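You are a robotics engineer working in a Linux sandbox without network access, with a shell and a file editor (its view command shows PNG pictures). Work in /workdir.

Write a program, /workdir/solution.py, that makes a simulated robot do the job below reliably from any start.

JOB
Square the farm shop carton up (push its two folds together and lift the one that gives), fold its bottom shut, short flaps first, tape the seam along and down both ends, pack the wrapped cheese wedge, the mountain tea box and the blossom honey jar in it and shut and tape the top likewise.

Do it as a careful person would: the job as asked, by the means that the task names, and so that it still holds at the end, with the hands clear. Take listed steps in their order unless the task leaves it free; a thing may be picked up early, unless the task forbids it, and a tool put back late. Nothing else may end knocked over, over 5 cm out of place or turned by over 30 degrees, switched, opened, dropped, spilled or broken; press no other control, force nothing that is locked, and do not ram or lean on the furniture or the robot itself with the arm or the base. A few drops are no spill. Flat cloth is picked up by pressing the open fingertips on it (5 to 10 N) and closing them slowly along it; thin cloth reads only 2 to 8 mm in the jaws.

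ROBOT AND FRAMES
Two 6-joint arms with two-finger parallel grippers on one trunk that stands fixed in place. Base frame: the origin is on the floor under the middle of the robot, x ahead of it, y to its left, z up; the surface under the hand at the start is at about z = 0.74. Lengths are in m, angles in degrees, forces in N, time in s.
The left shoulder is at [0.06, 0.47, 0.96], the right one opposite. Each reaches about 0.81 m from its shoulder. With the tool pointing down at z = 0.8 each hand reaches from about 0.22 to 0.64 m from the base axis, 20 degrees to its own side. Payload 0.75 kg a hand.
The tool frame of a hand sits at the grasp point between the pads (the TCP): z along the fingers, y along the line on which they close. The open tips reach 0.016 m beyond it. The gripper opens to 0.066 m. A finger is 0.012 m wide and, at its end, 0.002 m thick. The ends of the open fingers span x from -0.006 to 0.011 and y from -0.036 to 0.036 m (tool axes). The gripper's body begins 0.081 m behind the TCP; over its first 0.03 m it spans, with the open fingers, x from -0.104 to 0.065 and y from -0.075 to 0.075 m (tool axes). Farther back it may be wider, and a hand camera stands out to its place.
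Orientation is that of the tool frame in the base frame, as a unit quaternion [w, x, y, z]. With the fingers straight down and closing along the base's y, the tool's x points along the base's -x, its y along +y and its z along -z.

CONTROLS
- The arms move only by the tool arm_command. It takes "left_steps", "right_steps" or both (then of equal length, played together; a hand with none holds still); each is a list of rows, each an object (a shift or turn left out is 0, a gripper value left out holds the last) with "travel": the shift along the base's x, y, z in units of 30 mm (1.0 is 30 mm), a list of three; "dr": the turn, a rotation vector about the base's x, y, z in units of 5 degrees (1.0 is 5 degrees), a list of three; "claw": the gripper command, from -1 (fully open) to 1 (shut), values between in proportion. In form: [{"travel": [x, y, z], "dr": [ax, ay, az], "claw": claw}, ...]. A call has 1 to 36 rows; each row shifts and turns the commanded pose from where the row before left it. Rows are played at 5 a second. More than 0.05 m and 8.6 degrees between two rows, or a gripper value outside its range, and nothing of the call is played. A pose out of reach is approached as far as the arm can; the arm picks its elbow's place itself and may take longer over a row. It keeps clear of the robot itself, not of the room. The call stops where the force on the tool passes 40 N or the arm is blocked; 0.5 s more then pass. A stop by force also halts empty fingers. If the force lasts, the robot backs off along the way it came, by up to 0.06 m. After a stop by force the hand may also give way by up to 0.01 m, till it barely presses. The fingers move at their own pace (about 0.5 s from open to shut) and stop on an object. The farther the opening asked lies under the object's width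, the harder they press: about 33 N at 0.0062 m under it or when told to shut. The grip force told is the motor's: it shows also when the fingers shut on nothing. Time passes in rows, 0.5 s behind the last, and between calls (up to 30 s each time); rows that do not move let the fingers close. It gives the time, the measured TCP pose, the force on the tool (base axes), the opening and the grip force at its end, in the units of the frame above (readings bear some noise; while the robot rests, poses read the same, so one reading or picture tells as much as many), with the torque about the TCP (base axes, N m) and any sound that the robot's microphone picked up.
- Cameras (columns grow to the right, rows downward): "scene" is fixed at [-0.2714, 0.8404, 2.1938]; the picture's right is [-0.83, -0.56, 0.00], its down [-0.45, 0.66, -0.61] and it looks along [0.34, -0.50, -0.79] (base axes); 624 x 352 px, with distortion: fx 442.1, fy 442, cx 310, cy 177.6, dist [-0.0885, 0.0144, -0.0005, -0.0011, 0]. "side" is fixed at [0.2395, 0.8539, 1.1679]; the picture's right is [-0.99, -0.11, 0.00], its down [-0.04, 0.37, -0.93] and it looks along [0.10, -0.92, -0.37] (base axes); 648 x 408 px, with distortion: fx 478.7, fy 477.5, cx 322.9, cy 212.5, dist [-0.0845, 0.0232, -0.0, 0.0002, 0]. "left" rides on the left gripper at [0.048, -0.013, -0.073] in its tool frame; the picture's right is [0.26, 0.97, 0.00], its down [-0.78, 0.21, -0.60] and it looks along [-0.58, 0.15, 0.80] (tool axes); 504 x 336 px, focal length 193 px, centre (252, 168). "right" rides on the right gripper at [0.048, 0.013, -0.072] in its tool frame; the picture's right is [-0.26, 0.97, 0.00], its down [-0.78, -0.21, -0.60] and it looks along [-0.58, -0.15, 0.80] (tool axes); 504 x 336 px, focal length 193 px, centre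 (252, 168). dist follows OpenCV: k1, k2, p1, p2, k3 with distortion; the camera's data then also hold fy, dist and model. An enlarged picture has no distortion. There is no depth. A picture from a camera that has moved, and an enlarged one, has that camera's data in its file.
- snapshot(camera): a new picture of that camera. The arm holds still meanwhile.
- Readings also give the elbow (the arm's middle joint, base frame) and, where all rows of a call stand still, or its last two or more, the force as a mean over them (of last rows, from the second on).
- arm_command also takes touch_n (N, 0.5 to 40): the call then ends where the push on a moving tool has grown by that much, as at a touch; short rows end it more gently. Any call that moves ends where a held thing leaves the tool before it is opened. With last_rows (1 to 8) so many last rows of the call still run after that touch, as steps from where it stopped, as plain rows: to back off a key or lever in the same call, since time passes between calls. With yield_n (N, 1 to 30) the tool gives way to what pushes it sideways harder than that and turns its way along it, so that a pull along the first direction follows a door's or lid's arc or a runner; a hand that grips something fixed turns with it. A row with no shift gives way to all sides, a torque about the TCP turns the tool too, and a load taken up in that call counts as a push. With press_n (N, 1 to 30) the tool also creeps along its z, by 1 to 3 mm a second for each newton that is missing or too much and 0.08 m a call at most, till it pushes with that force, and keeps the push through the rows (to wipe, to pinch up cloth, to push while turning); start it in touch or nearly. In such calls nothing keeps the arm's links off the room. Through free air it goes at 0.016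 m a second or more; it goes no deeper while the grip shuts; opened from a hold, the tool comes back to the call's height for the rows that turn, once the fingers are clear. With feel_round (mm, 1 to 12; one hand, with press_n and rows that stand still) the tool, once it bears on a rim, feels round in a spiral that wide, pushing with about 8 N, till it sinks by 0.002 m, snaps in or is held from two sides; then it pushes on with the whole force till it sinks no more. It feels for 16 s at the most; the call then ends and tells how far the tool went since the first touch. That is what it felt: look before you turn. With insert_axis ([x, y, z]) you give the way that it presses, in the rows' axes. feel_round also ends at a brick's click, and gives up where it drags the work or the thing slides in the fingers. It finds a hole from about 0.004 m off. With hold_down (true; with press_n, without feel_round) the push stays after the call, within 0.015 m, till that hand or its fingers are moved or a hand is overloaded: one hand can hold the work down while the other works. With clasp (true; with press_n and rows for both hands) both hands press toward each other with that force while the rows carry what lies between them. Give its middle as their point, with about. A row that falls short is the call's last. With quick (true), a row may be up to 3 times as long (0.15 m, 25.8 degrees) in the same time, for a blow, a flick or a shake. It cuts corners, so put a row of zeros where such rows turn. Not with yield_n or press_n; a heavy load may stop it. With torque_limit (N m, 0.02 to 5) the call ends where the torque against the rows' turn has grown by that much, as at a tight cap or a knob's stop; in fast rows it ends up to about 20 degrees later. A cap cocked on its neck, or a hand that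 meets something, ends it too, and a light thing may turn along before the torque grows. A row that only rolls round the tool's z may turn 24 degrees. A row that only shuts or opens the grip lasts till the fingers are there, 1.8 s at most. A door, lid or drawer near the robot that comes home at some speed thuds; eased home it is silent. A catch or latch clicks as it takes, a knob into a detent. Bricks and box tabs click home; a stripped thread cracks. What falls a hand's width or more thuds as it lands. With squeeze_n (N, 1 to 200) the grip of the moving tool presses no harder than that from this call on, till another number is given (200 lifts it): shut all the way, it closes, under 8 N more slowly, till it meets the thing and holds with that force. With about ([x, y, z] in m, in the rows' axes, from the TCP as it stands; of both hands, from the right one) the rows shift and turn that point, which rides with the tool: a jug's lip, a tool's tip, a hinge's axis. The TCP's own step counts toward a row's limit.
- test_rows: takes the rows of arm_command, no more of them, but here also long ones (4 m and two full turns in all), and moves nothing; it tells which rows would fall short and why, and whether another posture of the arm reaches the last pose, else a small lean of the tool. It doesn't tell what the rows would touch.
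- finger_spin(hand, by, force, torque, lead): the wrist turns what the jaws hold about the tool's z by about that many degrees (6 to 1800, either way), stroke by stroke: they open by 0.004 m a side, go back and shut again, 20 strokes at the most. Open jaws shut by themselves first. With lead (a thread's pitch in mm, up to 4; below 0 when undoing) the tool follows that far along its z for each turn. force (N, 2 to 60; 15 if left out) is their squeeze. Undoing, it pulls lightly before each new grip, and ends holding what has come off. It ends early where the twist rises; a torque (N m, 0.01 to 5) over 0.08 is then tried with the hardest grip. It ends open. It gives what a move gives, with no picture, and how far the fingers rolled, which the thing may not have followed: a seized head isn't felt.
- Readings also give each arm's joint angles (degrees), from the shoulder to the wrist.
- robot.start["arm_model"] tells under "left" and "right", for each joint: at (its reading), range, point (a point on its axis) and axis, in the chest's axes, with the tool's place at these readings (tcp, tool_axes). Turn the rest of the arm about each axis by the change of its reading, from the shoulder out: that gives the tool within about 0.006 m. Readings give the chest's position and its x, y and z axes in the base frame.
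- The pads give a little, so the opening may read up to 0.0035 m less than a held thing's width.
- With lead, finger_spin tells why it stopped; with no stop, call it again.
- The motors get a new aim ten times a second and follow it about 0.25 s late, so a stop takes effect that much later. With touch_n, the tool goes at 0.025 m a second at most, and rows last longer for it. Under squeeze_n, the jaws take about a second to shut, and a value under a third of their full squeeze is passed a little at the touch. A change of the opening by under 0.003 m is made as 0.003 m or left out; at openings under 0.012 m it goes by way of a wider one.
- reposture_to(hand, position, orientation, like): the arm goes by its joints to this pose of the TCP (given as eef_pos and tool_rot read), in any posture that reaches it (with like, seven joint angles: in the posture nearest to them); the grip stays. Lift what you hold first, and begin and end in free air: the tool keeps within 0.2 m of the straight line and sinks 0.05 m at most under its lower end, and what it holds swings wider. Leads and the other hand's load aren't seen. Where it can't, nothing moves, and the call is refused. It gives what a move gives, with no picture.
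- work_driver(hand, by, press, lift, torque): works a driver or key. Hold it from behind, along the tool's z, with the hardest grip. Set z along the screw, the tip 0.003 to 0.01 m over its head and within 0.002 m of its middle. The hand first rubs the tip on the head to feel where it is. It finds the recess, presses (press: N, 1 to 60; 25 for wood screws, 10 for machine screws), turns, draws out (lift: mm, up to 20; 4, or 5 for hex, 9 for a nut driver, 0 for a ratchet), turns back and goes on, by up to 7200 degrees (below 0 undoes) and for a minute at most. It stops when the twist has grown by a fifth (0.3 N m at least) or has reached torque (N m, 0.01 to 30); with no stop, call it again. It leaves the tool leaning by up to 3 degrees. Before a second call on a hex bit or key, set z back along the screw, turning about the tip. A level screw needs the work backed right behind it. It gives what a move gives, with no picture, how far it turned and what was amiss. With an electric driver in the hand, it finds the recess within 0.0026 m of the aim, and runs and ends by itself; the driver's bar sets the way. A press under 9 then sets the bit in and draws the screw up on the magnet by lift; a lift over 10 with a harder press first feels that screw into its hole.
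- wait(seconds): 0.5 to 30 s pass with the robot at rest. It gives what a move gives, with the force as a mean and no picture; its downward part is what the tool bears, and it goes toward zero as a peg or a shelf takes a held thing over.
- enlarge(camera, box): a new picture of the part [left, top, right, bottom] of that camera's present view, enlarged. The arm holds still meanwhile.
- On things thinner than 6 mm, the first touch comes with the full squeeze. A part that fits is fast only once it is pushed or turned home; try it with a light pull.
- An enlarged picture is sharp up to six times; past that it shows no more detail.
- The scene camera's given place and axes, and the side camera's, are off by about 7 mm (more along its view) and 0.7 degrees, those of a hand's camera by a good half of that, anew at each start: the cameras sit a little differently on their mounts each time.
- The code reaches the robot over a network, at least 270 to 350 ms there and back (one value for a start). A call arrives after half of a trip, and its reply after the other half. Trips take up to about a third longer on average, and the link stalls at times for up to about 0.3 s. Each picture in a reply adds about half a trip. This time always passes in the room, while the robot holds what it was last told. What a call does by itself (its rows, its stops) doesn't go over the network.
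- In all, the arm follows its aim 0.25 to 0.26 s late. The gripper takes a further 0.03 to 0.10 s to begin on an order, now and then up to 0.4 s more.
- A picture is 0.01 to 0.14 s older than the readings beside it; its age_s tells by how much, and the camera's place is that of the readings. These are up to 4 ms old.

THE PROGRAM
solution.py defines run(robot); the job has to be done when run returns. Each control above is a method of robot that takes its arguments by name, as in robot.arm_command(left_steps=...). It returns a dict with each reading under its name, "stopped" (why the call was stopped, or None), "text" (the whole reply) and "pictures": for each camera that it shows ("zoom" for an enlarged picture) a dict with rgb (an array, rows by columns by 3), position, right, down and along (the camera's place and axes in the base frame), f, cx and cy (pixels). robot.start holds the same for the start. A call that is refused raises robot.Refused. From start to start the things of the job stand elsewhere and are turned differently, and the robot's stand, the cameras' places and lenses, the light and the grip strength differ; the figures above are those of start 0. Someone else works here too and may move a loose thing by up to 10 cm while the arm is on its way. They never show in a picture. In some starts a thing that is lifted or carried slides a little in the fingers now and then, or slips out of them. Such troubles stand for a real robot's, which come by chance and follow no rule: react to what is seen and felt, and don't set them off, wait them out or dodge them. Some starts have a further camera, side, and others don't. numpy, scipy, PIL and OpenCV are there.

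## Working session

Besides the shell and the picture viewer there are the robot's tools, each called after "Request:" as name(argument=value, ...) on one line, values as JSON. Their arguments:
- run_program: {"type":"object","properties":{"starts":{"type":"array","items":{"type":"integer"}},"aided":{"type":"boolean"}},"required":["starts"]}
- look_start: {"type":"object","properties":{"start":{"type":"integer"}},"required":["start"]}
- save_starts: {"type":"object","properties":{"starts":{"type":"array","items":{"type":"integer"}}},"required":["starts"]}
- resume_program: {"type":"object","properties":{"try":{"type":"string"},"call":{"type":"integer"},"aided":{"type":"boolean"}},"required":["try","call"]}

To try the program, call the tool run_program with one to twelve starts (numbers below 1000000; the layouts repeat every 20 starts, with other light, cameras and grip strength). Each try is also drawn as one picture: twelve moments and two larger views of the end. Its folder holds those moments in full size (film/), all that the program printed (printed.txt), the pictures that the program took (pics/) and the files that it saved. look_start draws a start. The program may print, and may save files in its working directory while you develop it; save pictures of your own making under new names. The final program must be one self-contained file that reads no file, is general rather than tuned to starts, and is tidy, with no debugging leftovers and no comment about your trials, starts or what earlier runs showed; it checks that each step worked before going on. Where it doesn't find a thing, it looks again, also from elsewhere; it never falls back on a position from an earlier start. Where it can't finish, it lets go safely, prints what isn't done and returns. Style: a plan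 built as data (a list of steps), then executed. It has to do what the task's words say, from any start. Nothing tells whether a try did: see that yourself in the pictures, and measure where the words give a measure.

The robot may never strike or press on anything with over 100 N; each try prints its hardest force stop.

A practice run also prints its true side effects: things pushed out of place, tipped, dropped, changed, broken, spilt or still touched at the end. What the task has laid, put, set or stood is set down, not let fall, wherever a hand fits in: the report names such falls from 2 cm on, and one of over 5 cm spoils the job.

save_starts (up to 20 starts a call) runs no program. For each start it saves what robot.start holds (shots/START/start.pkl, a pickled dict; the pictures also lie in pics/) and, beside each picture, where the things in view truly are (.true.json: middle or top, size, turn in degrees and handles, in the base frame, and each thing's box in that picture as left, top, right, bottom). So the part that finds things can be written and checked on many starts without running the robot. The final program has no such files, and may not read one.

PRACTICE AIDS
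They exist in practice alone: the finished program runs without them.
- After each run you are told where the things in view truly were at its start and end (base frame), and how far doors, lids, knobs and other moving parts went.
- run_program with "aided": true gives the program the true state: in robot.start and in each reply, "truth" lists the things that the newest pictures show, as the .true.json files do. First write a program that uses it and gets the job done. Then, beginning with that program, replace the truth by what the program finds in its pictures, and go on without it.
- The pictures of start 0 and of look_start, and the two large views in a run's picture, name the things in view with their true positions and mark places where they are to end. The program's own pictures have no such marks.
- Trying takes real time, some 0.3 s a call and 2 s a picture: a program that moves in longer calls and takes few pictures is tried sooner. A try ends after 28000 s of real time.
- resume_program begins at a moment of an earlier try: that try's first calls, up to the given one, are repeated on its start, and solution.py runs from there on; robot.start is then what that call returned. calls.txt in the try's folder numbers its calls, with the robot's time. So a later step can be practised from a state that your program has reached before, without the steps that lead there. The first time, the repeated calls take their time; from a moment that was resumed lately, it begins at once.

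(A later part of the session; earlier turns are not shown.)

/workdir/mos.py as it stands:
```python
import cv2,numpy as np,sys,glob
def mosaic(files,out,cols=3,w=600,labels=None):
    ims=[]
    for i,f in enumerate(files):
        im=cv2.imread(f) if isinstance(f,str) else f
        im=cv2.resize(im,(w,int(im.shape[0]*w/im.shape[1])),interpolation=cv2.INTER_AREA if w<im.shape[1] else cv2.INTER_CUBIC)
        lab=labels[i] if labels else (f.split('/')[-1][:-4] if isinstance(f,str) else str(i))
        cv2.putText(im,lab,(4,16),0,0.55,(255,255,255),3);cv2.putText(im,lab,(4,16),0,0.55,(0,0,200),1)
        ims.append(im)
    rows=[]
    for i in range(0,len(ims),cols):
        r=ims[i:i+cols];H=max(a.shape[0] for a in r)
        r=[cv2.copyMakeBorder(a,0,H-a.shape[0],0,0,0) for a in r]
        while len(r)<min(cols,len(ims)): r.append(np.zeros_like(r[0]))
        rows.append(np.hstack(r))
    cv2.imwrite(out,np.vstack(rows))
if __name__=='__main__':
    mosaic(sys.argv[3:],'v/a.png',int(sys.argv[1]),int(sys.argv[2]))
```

Request:
run_program(starts=[10], aided=true)

```text
start 10: the program ran to its end; ended at 58 s after 43 calls; force stops 0; side effects: parcel right is still touched; parcel left is still touched; picture: runs/010_start10/film.png
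truly, at the start (base frame, m): farm shop carton middle [0.375, -0.125, 0.742], turned -90.0 degrees; wrapped cheese wedge middle [0.377, 0.276, 0.76], turned -153.0 degrees; farm shop carton inside top [0.33, -0.125, 0.818], turned -90.0 degrees; mountain tea box middle [0.527, 0.107, 0.76], turned -171.0 degrees; blossom honey jar middle [0.384, 0.109, 0.771], turned -175.0 degrees; farm shop carton left bottom flap middle [0.29, -0.09, 0.748], turned to 0.0 degrees (shut 90.0, open 0.0); farm shop carton left wall middle [0.375, -0.09, 0.748], turned to 2.0 degrees (shut 90.0, open 0.0); farm shop carton front bottom flap middle [0.286, -0.125, 0.742], turned to 0.0 degrees (shut 90.0, open 0.0); farm shop carton left top flap middle [0.46, -0.09, 0.748], turned to 0.0 degrees (shut 90.0, open 0.0); farm shop carton front top flap middle [0.464, -0.125, 0.742], turned to 0.0 degrees (shut 90.0, open 0.0); farm shop carton back bottom flap middle [0.286, -0.275, 0.751], turned to 0.0 degrees (shut 90.0, open 0.0); farm shop carton back wall middle [0.375, -0.275, 0.751], turned to 178.0 degrees (shut 90.0, open 0.0); farm shop carton right bottom flap middle [0.29, -0.31, 0.744], turned to -0.0 degrees (shut 90.0, open 0.0); farm shop carton right wall middle [0.375, -0.31, 0.744], turned to 2.0 degrees (shut 90.0, open 0.0); farm shop carton back top flap middle [0.464, -0.275, 0.751], turned to 0.0 degrees (shut 90.0, open 0.0); farm shop carton right top flap middle [0.46, -0.31, 0.744], turned to -0.0 degrees (shut 90.0, open 0.0)
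truly, at the end (base frame, m): farm shop carton middle [0.391, -0.091, 0.805], turned -92.0 degrees; wrapped cheese wedge middle [0.377, 0.276, 0.76], turned -153.0 degrees; farm shop carton inside top [0.348, -0.045, 0.868], turned -92.0 degrees; mountain tea box middle [0.527, 0.107, 0.76], turned -171.0 degrees; blossom honey jar middle [0.3, 0.388, 0.771], turned -124.0 degrees; farm shop carton right wall middle [0.386, -0.24, 0.914], turned to 2.0 degrees (shut 90.0, open 0.0); farm shop carton left wall middle [0.392, -0.058, 0.79], turned to 2.0 degrees (shut 90.0, open 0.0); farm shop carton back wall middle [0.387, -0.208, 0.899], turned to 178.0 degrees (shut 90.0, open 0.0); farm shop carton right bottom flap middle [0.301, -0.237, 0.914], turned to -0.0 degrees (shut 90.0, open 0.0); farm shop carton right top flap middle [0.471, -0.243, 0.914], turned to -0.0 degrees (shut 90.0, open 0.0); farm shop carton back bottom flap middle [0.298, -0.204, 0.899], turned to 0.0 degrees (shut 90.0, open 0.0); farm shop carton left top flap middle [0.477, -0.061, 0.79], turned to 0.0 degrees (shut 90.0, open 0.0); farm shop carton left bottom flap middle [0.308, -0.055, 0.79], turned to 0.0 degrees (shut 90.0, open 0.0); farm shop carton back top flap middle [0.476, -0.211, 0.899], turned to 0.0 degrees (shut 90.0, open 0.0); farm shop carton front top flap middle [0.48, -0.094, 0.805], turned to 0.0 degrees (shut 90.0, open 0.0); farm shop carton front bottom flap middle [0.303, -0.088, 0.805], turned to 0.0 degrees (shut 90.0, open 0.0)
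truly, parts that move: farm shop carton left bottom flap turns from 90 (shut) to 0 (open) degrees: 0 at the start, 0 to 0 on the way, 0 at the end; farm shop carton left wall turns from 90 (shut) to 0 (open) degrees: 2 at the start, 2 to 2.1 on the way, 2 at the end; farm shop carton front bottom flap turns from 90 (shut) to 0 (open) degrees: 0 at the start, 0 to 0 on the way, 0 at the end; farm shop carton left top flap turns from 90 (shut) to 0 (open) degrees: 0 at the start, 0 to 0 on the way, 0 at the end; farm shop carton front top flap turns from 90 (shut) to 0 (open) degrees: 0 at the start, 0 to 0 on the way, 0 at the end; farm shop carton back bottom flap turns from 90 (shut) to 0 (open) degrees: 0 at the start, 0 to 0 on the way, 0 at the end; farm shop carton back wall turns from 90 (shut) to 0 (open) degrees: 178 at the start, 178 to 178 on the way, 178 at the end; farm shop carton right bottom flap turns from 90 (shut) to 0 (open) degrees: -0 at the start, -0 to -0 on the way, -0 at the end
```

```bash
cd /workdir; R=$(ls -d runs/* | tail -1); tail -n +8 $R/log.txt | cut -c1-110; python3 mos.py 4 450 $R/v00* $R/v03* $R/v05* $R/v07* $R/v09*scene*
```

```text
 t19 l [0.372 0.003 0.891] e [-2.9  0.8 -6. ] [ 0.   0.1 -0.1] F [-7.  7.  2.] w 0.0 q [-46  29  93 -59  36  8
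 t19 r [ 0.375 -0.373  0.885] e [-2.1  0.3 -0. ] [-0.   0.3 -0.2] F [1. 1. 4.] w 0.066 q [  8   3 123  17  55 
 t21 l [0.373 0.001 0.774] e [-1.6 -1.3 -3.1] [ 0.1  0.2 -0.6] F [-6.  7.  5.] w 0.0 q [-46  44  93 -79  30 11
 t21 r [ 0.376 -0.375  0.787] e [-1.7 -1.5  2.1] [ 0.   0.4 -0.3] F [ 1. -0.  4.] w 0.066 q [  8  18 127  25  
 t23 l [0.375 0.002 0.765] e [ 0.4 -1.   0.2] [-0.3 -0.3 -0.4] F [-6.  6.  5.] w 0.0 q [-45  45  93 -82  30 11
 t23 r [ 0.376 -0.373  0.772] e [-1.8 -0.4 -1.4] [0.1 0.5 0. ] F [ 1. -0.  4.] w 0.066 q [  8  21 127  27  36 
 t24 l [0.376 0.002 0.758] e [ 1.3 -1.   3. ] [-0.3 -0.2 -0.1] F [-6.  7.  8.] w 0.0 q [-45  46  93 -83  30 11
 t24 r [ 0.377 -0.374  0.766] e [-0.8 -0.4 -0.5] [ 0.1 -0.   0.1] F [-1. -0.  3.] w 0.066 q [  8  22 128  29  
 t26 r [ 0.379 -0.357  0.767] e [1.6 1.4 0.2] [ 0.1 -0.1 -0. ] F [-6. -2.  4.] w 0.066 q [ 11  22 127  29  34 
#  t26 [0.375, -0.125, 0.742] -90.0 0 bbf=0 btf=0 bw=178 fbf=0 ftf=0 lbf=0 ltf=0 lw=2 rbf=-0 rtf=-0 rw=2
 t27 r [ 0.38  -0.351  0.767] e [ 2.6 -0.5  0.4] [ 0.2 -0.1 -0. ] F [-4. -3.  4.] w 0.066 q [ 12  22 126  29  
#  t27 [0.375, -0.122, 0.742] -90.0 0 bbf=0 btf=0 bw=178 fbf=0 ftf=0 lbf=0 ltf=0 lw=2 rbf=-0 rtf=-0 rw=2
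 t28 r [ 0.382 -0.35   0.767] e [ 4.5 -3.7  0. ] [ 0.2  0.  -0.7] F [-4. -4.  3.] w 0.066 q [ 12  23 126  29  
#  t28 [0.376, -0.122, 0.742] -90.0 0 bbf=0 btf=0 bw=178 fbf=0 ftf=0 lbf=0 ltf=0 lw=2 rbf=-0 rtf=-0 rw=2
 t30 r [ 0.383 -0.349  0.766] e [ 5.5 -7.2 -0.7] [ 0.1 -0.1 -0.9] F [-6. -7.  5.] w 0.066 q [ 12  23 126  28  
#  t30 [0.377, -0.121, 0.742] -90.0 0 bbf=0 btf=0 bw=178 fbf=0 ftf=0 lbf=0 ltf=0 lw=2 rbf=-0 rtf=-0 rw=2
 t31 r [ 0.384 -0.348  0.766] e [ 6.4 -9.6 -0.8] [-0.1 -0.1 -1.4] F [-5. -8.  4.] w 0.066 q [ 12  23 125  28  
#  t31 [0.379, -0.119, 0.742] -90.0 0 bbf=0 btf=0 bw=178 fbf=0 ftf=0 lbf=0 ltf=0 lw=2 rbf=-0 rtf=-0 rw=2
# push t31 [0.379, -0.119, 0.742] -90.0 0 bbf=0 btf=0 bw=178 fbf=0 ftf=0 lbf=0 ltf=0 lw=2 rbf=-0 rtf=-0 rw=2
 t33 r [ 0.384 -0.347  0.778] e [ 6.4 -7.2 -0.9] [-0.2 -0.4 -0.7] F [ 3. -5. -7.] w 0.066 q [ 13  21 125  26  
# a5 t33 [0.38, -0.119, 0.745] -90.0 2 bbf=0 btf=0 bw=178 fbf=0 ftf=0 lbf=0 ltf=0 lw=2 rbf=-0 rtf=-0 rw=2
 t35 r [ 0.383 -0.346  0.79 ] e [ 5.1 -8.1 -0.9] [-0.6 -0.2 -0.7] F [ 1. -6. -7.] w 0.066 q [ 13  19 125  24  
# a10 t35 [0.379, -0.119, 0.749] -91.0 4 bbf=0 btf=0 bw=178 fbf=0 ftf=0 lbf=0 ltf=0 lw=2 rbf=-0 rtf=-0 rw=2
 t37 r [ 0.384 -0.344  0.812] e [  6.9 -11.9  -2.1] [-0.5 -0.1 -0.8] F [-0. -8. -7.] w 0.066 q [ 13  15 124  2
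# a20 t37 [0.38, -0.118, 0.756] -90.0 7 bbf=0 btf=0 bw=178 fbf=0 ftf=0 lbf=0 ltf=0 lw=2 rbf=-0 rtf=-0 rw=2
 t40 r [ 0.388 -0.338  0.843] e [ 10.5 -22.8  -0.9] [-1.1 -0.5 -1.7] F [  0. -14.  -4.] w 0.066 q [ 15  11 122
# a35 t40 [0.382, -0.117, 0.765] -90.0 12 bbf=0 btf=0 bw=178 fbf=0 ftf=0 lbf=0 ltf=0 lw=2 rbf=-0 rtf=-0 rw=2
 t43 r [ 0.394 -0.324  0.868] e [ 16.4 -33.7  -0.1] [-1.6 -0.7 -2.6] F [  2. -18.   0.] w 0.0661 q [ 17   9 11
# a50 t43 [0.39, -0.108, 0.772] -91.0 16 bbf=0 btf=0 bw=178 fbf=0 ftf=0 lbf=0 ltf=0 lw=2 rbf=-0 rtf=-0 rw=2
STOP stopped in row 5 (right hand): the arm was blocked (hand on something outside); the commanded pose is now
 t46 r [ 0.404 -0.318  0.88 ] e [ 26.5 -70.4  -7.4] [-2.5 -1.5 -3.8] F [3. 0. 3.] w 0.066 q [ 18   9 116  13  
# a70 t46 [0.395, -0.106, 0.776] -89.0 18 bbf=0 btf=0 bw=178 fbf=0 ftf=0 lbf=0 ltf=0 lw=2 rbf=-0 rtf=-0 rw=2
 t51 r [ 0.399 -0.225  0.899] e [ 21.1 -24.5   7.3] [ 0.1 -1.8 -2.9] F [ -7. -21.  14.] w 0.0661 q [ 31  12 10
# a90 t51 [0.409, -0.077, 0.804] -92.0 35 bbf=0 btf=0 bw=178 fbf=0 ftf=0 lbf=0 ltf=0 lw=2 rbf=-0 rtf=-0 rw=2
 t54 r [ 0.408 -0.214  0.901] e [ 30.8 -38.3  12.3] [-0.1 -2.6 -3.2] F [-12. -31.  21.] w 0.0661 q [ 32  13 10
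# a100 t54 [0.418, -0.068, 0.805] -93.0 35 bbf=0 btf=0 bw=178 fbf=0 ftf=0 lbf=0 ltf=0 lw=2 rbf=-0 rtf=-0 rw=2
 t57 r [ 0.377 -0.256  0.952] e [-0.1 -3.1 -3.4] [-0.1  0.1 -0.2] F [ 7.  3. -2.] w 0.066 q [ 27   3 109  13  
# rel t57 [0.391, -0.091, 0.805] -92.0 35 bbf=0 btf=0 bw=178 fbf=0 ftf=0 lbf=0 ltf=0 lw=2 rbf=-0 rtf=-0 rw=2
```

View /workdir/v/a.png

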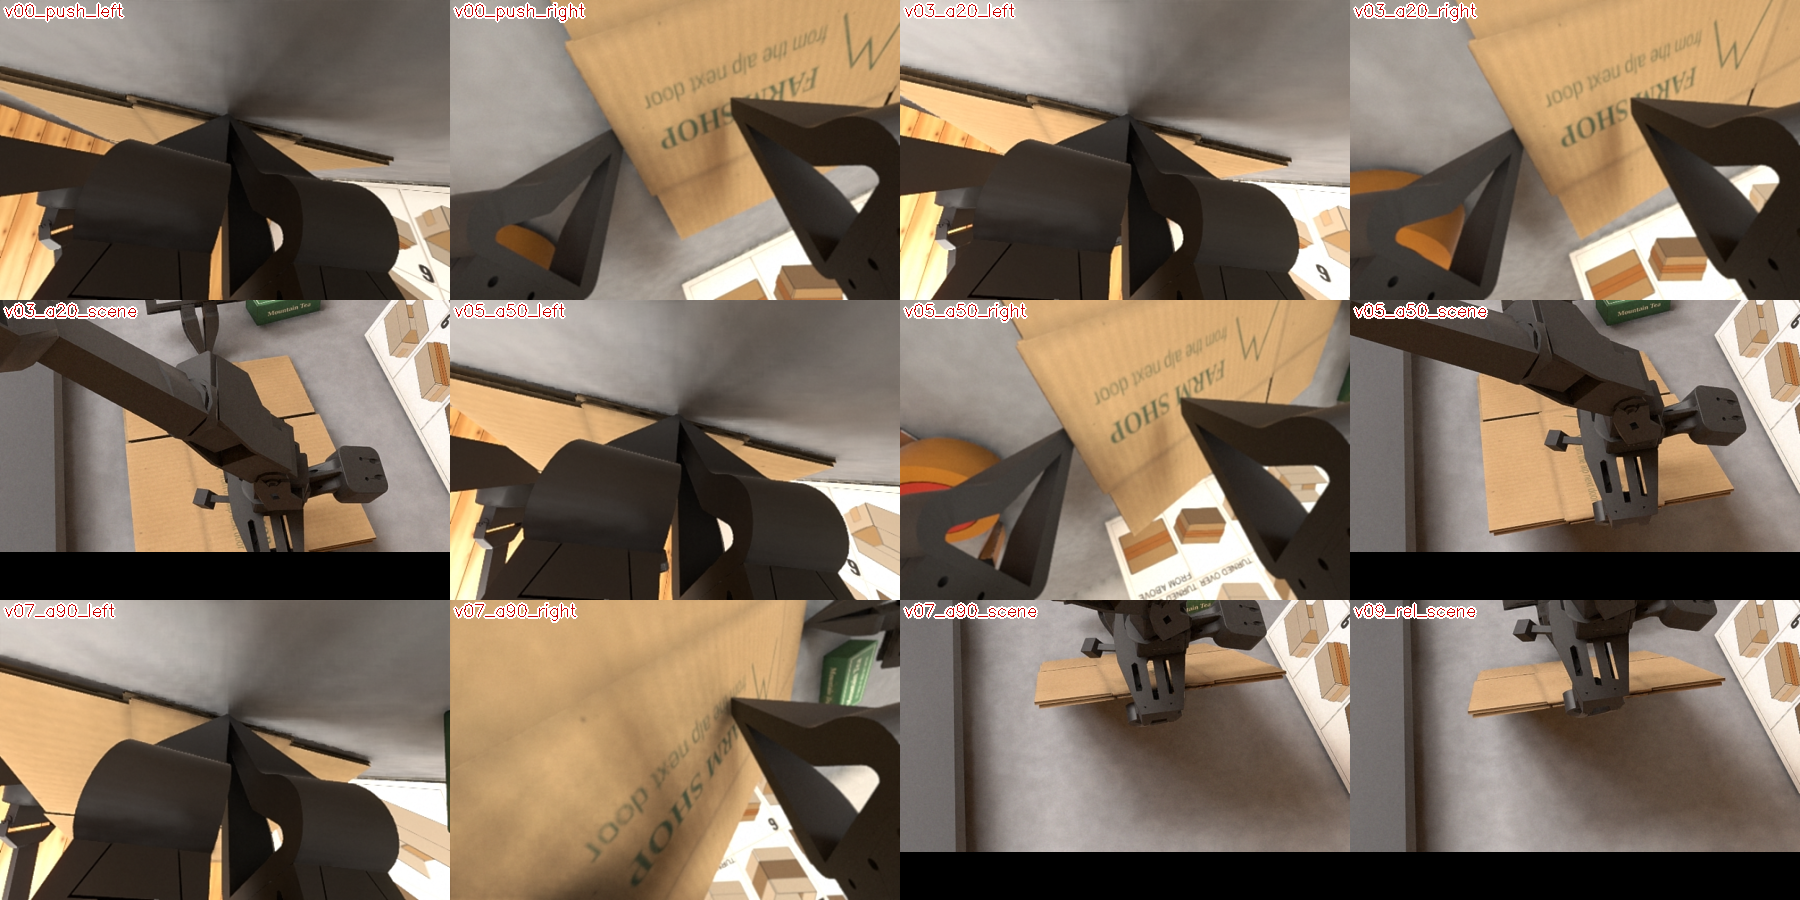

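```bash
cd /workdir; ls; ls x runs
```

```text
cal1.py
cal2.py
dev.py
mk.py
mos.py
pics
plot.py
runs
shots
solution.py
start0
v
x
runs:
002_start4
003_start0
004_start10
004_start19
004_start7
005_start10
006_start10
007_start10
008_start10
008_start2
009_start1
010_start10

x:
e1.py
e2.py
e3.py
e4.py
kin.py
mot.py
```

```bash
cd /workdir; cat x/kin.py x/mot.py x/e2.py mk.py
```

```text
import numpy as np, cv2, json, pickle
from scipy.spatial.transform import Rotation as Ro
def q2R(q): return Ro.from_quat([q[1],q[2],q[3],q[0]]).as_matrix()
def R2q(R):
    q=Ro.from_matrix(R).as_quat(); return [q[3],q[0],q[1],q[2]]
def rv(v): return Ro.from_rotvec(np.radians(v)).as_matrix()
def logR(R): return np.degrees(Ro.from_matrix(R).as_rotvec())
def Rx(a):
    a=np.radians(a);c,s=np.cos(a),np.sin(a); return np.array([[1,0,0],[0,c,-s],[0,s,c]])
def Ry(a):
    a=np.radians(a);c,s=np.cos(a),np.sin(a); return np.array([[c,0,s],[0,1,0],[-s,0,c]])
def Rz(a):
    a=np.radians(a);c,s=np.cos(a),np.sin(a); return np.array([[c,-s,0],[s,c,0],[0,0,1]])
DOWN=np.diag([-1.,1,-1])
SH={'left':np.array([0.06,0.47,0.96]),'right':np.array([0.06,-0.47,0.96])}
SG={'left':np.array([-1,1,1,-1,1,-1.]),'right':np.ones(6)}
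RT=Ry(90)
UP=np.array([0.0596,0,0.3]); FORE=0.3; HAND=0.1997
LIM=np.array([[-175,175],[-104,70],[2,178],[-175,175],[-105,126],[-175,175]],float)
def joints(r,h): return np.delete(np.array(r[h+'_joint angles'],float),2)*SG[h]
def fk(h,q,full=False):
    A=Rz(q[0]); B=A@Ry(q[1]); e=SH[h]+B@UP; C=B@Ry(q[2]-90); w=e+C[:,0]*FORE
    D=C@Rx(q[3]); E=D@Ry(q[4]); F=E@Rx(q[5]); p=w+E[:,0]*HAND
    if full: return p,F@RT,np.array([SH[h],SH[h],e,w,w,w]),np.array([[0,0,1],A[:,1],A[:,1],C[:,0],D[:,1],E[:,0]])
    return p,F@RT
def ik(h,p,R,near=None):
    w=p-R[:,2]*HAND-SH[h]; q1=np.degrees(np.arctan2(w[1],w[0])); r=np.hypot(w[0],w[1]); d=np.linalg.norm(w); a=np.linalg.norm(UP)
    c=(a*a+d*d-FORE**2)/(2*a*d)
    if c>1: return None
    lean=np.degrees(np.arctan2(r,w[2])-np.arccos(c)); q2=lean-np.degrees(np.arctan2(UP[0],UP[2]))
    f=np.array([r,w[2]])-a*np.array([np.sin(np.radians(lean)),np.cos(np.radians(lean))])
    pitch=np.degrees(np.arctan2(-f[1],f[0])); q3=pitch+90-q2
    M=(Rz(q1)@Ry(pitch)).T@R@RT.T
    q5=np.degrees(np.arccos(np.clip(M[0,0],-1,1))); q4=np.degrees(np.arctan2(M[1,0],-M[2,0])); q6=np.degrees(np.arctan2(M[0,1],M[0,2]))
    wrap=lambda x:(x+180)%360-180
    s=[np.array([q1,q2,q3,q4,q5,q6]),np.array([q1,q2,q3,wrap(q4+180),-q5,wrap(q6+180)])]
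    if near is None: return s[0]
    return min(s,key=lambda x:np.abs(x-near).sum())
np.set_printoptions(precision=3,suppress=True,linewidth=170)
OFFS={10:{'right':[-1.03,0.13,0.16,4.26,-1.82,1.83],'left':[-0.51,0.06,0.13,2.01,0.2,-0.15]}}
def unit(v): v=np.array(v,float); return v/np.linalg.norm(v)
def frame(z,y=None,x=None):
    z=unit(z)
    if y is not None: x=unit(np.cross(y,z))
    else: x=unit(np.array(x,float)-z*np.dot(x,z))
    return np.c_[x,np.cross(z,x),z]
def claw(w): return float(np.clip(1-2*w/0.066,-1,1))
FRIC=np.array([0.16,0.56,0.48,0.19,0.24,0.18]); SAG=np.array([0,0.09,0.07,0.5,0.4,1.0])
def grav(h,q,load=None):
    p,R,O,A=fk(h,q,True); e=O[2];w=O[3]
    ms=[(0.8,O[0]+(e-O[0])*0.7,2),(0.32,e+(w-e)*0.35,3),(0.41,e+(w-e)*0.8,4),(0.12,w+R[:,2]*0.04,5),(0.6,w+R[:,2]*0.11-R[:,0]*0.02,6)]
    if load is not None: ms.append((load[0],p+R@load[1],6))
    return np.array([sum(A[j]@np.cross(c-O[j],[0,0,-9.81*m]) for m,c,k in ms if k>j) for j in range(6)])
class Bot:
    def __init__(s,robot,off):
        s.rb=robot; s.r=robot.start; s.off={h:np.array(v,float) for h,v in off.items()}
        s.cmd={h:s.read(h) for h in SH}; s.log=open('log.txt','w'); s.n=0; s.T={}; s.tr(s.r)
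        s.aim={h:s.q(h)+s.off[h] for h in SH}; s.lean={h:np.zeros(6) for h in SH}; s.load={h:None for h in SH}; s.verbose=True
        for h in SH: s.cmd[h]=fk(h,s.q(h)-SAG*grav(h,s.q(h)))
    def tr(s,r):
        for t in r.get('truth') or []: s.T[t['name'].replace('farm shop carton ','')]=t
    def say(s,*a): print(*a,file=s.log,flush=True)
    def read(s,h): return np.array(s.r[h+'_eef_pos']),q2R(s.r[h+'_tool_rot'])
    def q(s,h):
        q=joints(s.r,h); k=ik(h,*s.read(h),q); return k if k is not None and np.abs(k-q).max()<0.3 else q
    def pose(s,h): return fk(h,s.q(h)+s.off[h])
    def goal(s,h): return fk(h,s.aim[h])
    def F(s,h): return np.array(s.r[h+'_wrist_force'])
    def go(s,left=None,right=None,v=0.03,w=7,hold=0,free='lr',**kw):
        P={h:(p if isinstance(p,list) else [p]) for h,p in (('left',left),('right',right)) if p is not None}
        n=max(len(p) for p in P.values()); rows={h:[] for h in P}; cur={h:s.goal(h) for h in P}; c={h:(s.cmd[h],s.aim[h],s.lean[h]) for h in P}; cs={h:[] for h in P}
        for i in range(n):
            W={h:P[h][min(i,len(P[h])-1)] for h in P}
            m=max(1,*[int(np.ceil(max(np.linalg.norm(W[h][0]-cur[h][0])/v,np.linalg.norm(logR(W[h][1]@cur[h][1].T))/w)-1e-6)) for h in P])
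            for h in P:
                p0,R0=cur[h]; p1,R1=np.array(W[h][0],float),W[h][1]; d=logR(R1@R0.T)
                for k in range(1,m+1):
                    cm,q0,ln=c[h]
                    q=ik(h,p0+(p1-p0)*k/m,rv(d*k/m)@R0,q0)
                    if q is None: raise RuntimeError(f'{h} out of reach {p1}')
                    if (q<LIM[:,0]).any() or (q>LIM[:,1]).any(): s.say('LIMIT',h,q)
                    ln=np.clip(ln+(q-q0)/0.3,-1,1)
                    pr,Rr=fk(h,q-s.off[h]+FRIC*ln-SAG*grav(h,q,s.load[h])); dp=pr-cm[0]; dr=logR(Rr@cm[1].T)
                    dp*=min(1,0.049/(np.linalg.norm(dp)+1e-9)); dr*=min(1,8.5/(np.linalg.norm(dr)+1e-9))
                    row={'travel':list(dp/0.03),'dr':list(dr/5)}
                    if len(W[h])>2 and k==1: row['claw']=claw(W[h][2])
                    rows[h].append(row); c[h]=((cm[0]+dp,rv(dr)@cm[1]),q,ln); cs[h].append(c[h])
                cur[h]=(p1,R1)
        for h in P: rows[h]+=[{}]*hold; cs[h]+=[cs[h][-1]]*hold
        N=len(rows[h])
        for i in range(0,N,36):
            s.r=s.rb.arm_command(**{h+'_steps':rows[h][i:i+36] for h in P},**kw); s.tr(s.r)
            for h in P: s.cmd[h],s.aim[h],s.lean[h]=(s.read(h),s.q(h)+s.off[h],np.zeros(6)) if s.r['stopped'] else cs[h][min(i+35,N-1)]
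            if s.r['stopped']: s.say('STOP',s.r['stopped']); break
        for h in P:
            p,R=s.pose(h); e=p-cur[h][0]; er=logR(R@cur[h][1].T)
            if s.verbose: s.say(' t%.0f'%s.r['clock'],h[0],p,'e',(e*1000).round(1),er.round(1),'F',s.F(h).round(0),'w',s.r[h+'_grip_width'],'q',s.q(h).round(0).astype(int))
            if h[0] in free and not s.r['stopped'] and np.linalg.norm(e)<0.015: s.cmd[h]=(s.cmd[h][0]+0.5*e,rv(0.5*er)@s.cmd[h][1])
        return s.r['stopped']
    def grip(s,h,wd,**kw):
        s.r=s.rb.arm_command(**{h+'_steps':[{'claw':claw(wd)},{},{}]},**kw); s.tr(s.r); s.say(' grip',h,s.r[h+'_grip_width'],s.r[h+'_finger_force'],s.r['stopped'])
    def view(s,tag,c=None,r=0.25,cams=('scene','side')):
        for cam in cams:
            pic=s.P0[cam] if cam in ('scene','side') else None
            if c is None or pic is None: rr=s.rb.snapshot(camera=cam); im=rr['pictures'][cam]
            else:
                X=np.array([pic['right'],pic['down'],pic['along']])@(np.array(c)-pic['position']); u,v=pic['f']*X[:2]/X[2]+[pic['cx'],pic['cy']]; d=pic['f']*r/X[2]; H,W=pic['rgb'].shape[:2]
                rr=s.rb.enlarge(camera=cam,box=[int(max(u-d,0)),int(max(v-d*0.6,0)),int(min(u+d,W)),int(min(v+d*0.6,H))]); im=rr['pictures']['zoom']
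            s.tr(rr); cv2.imwrite('v%02d_%s_%s.png'%(s.n,tag,cam),im['rgb'][:,:,::-1])
        s.n+=1; s.state(tag)
    def state(s,tag):
        T=s.T; c=T.get('farm shop carton',{})
        s.say('#',tag,'t%.0f'%s.r['clock'],c.get('centre'),c.get('yaw'),c.get('tilt'),' '.join('%s=%.0f'%(''.join(w[0] for w in n.split()),t['now']) for n,t in sorted(T.items()) if 'now' in t))
def boot(robot,st):
    import os
    b=Bot(robot,OFFS[st]); b.P0=CAMS[st]; return b
CAMS={}
A=np.array
tip=lambda p,R,o=(0,0,0.016):(A(p)-R@A(o),R)
def tiltR(a,sg,**k):
    a=np.radians(a); return [0,sg*np.sin(a),-np.cos(a)]
def run(robot):
    b=boot(robot,10)
    x0=0.375; yl=-0.015; yh=-0.235; C=[0.375,-0.18,0.8]
    J=Rz(-50)@DOWN
    b.go(left=[([0.384,0.109,0.88],J),([0.384,0.109,0.82],J)],hold=2)
    b.go(left=([0.384,0.109,0.785],J),v=0.01,hold=1); b.grip('left',0.03)
    b.go(left=[([0.384,0.109,0.88],J),([0.30,0.39,0.88],DOWN),([0.30,0.39,0.81],DOWN)])
    b.go(left=([0.30,0.39,0.785],DOWN),v=0.01); b.grip('left',0.066)
    b.go(left=([0.30,0.39,0.9],DOWN))
    RL=frame(tiltR(45,-1),x=[0,1,0]); ol=(0.008,0,0.016)
    RR=frame(tiltR(17,1),y=[0,1,0]); o=(0.0025,-0.033,0.016)
    b.go(left=tip([x0,yl+0.012,0.88],RL,ol)+(0,),right=tip([x0,-0.40,0.86],RR,o))
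    b.go(left=tip([x0,yl+0.012,0.76],RL,ol),right=tip([x0,-0.40,0.76],RR,o),v=0.02,hold=1)
    b.go(left=tip([x0,yl+0.012,0.748],RL,ol),right=tip([x0,-0.40,0.748],RR,o),v=0.005)
    b.go(left=tip([x0,yl+0.012,0.738],RL,ol),right=tip([x0,-0.40,0.742],RR,o),v=0.005,free='r')
    for d in (0.0,-0.008,-0.012,-0.016,-0.02):
        b.go(right=tip([x0,-0.385-d,0.742],RR,o),v=0.005,hold=1,free=''); b.state('')
    b.view('push',C,cams=('left','right'))
    yh+=0.008
    for a in (5,10,20,35,50,70,90,100):
        r=0.140
        b.go(right=tip([x0,yh-r*np.cos(np.radians(a)),0.742+(r-0.015*a/90)*np.sin(np.radians(a))],RR,o),v=0.008,hold=1,free='')
        b.view('a%d'%a,C,cams=('scene','left','right') if a in(20,50,90) else ('side',))
    b.go(right=tip([x0,-0.28,0.93],RR,o),v=0.01)
    b.view('rel',C)
import sys,pickle,numpy as np
src=''.join(open('x/'+f+'.py').read()+'\n' for f in ['kin','mot'])
cams={}
for s in (10,):
    d=pickle.load(open(f'shots/{s}/start.pkl','rb'))
    src+=f'CAMS[{s}]={{'+','.join(repr(k)+':dict('+','.join(f'{a}=np.array({np.array(v[a]).tolist()})' for a in ('position','right','down','along','f','cx','cy'))+f',rgb=np.zeros({v["rgb"].shape}))' for k,v in d['pictures'].items() if k in('scene','side'))+'}\n'
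for f in sys.argv[1:]: src+=open('x/'+f+'.py').read()+'\n'
open('solution.py','w').write(src)
```

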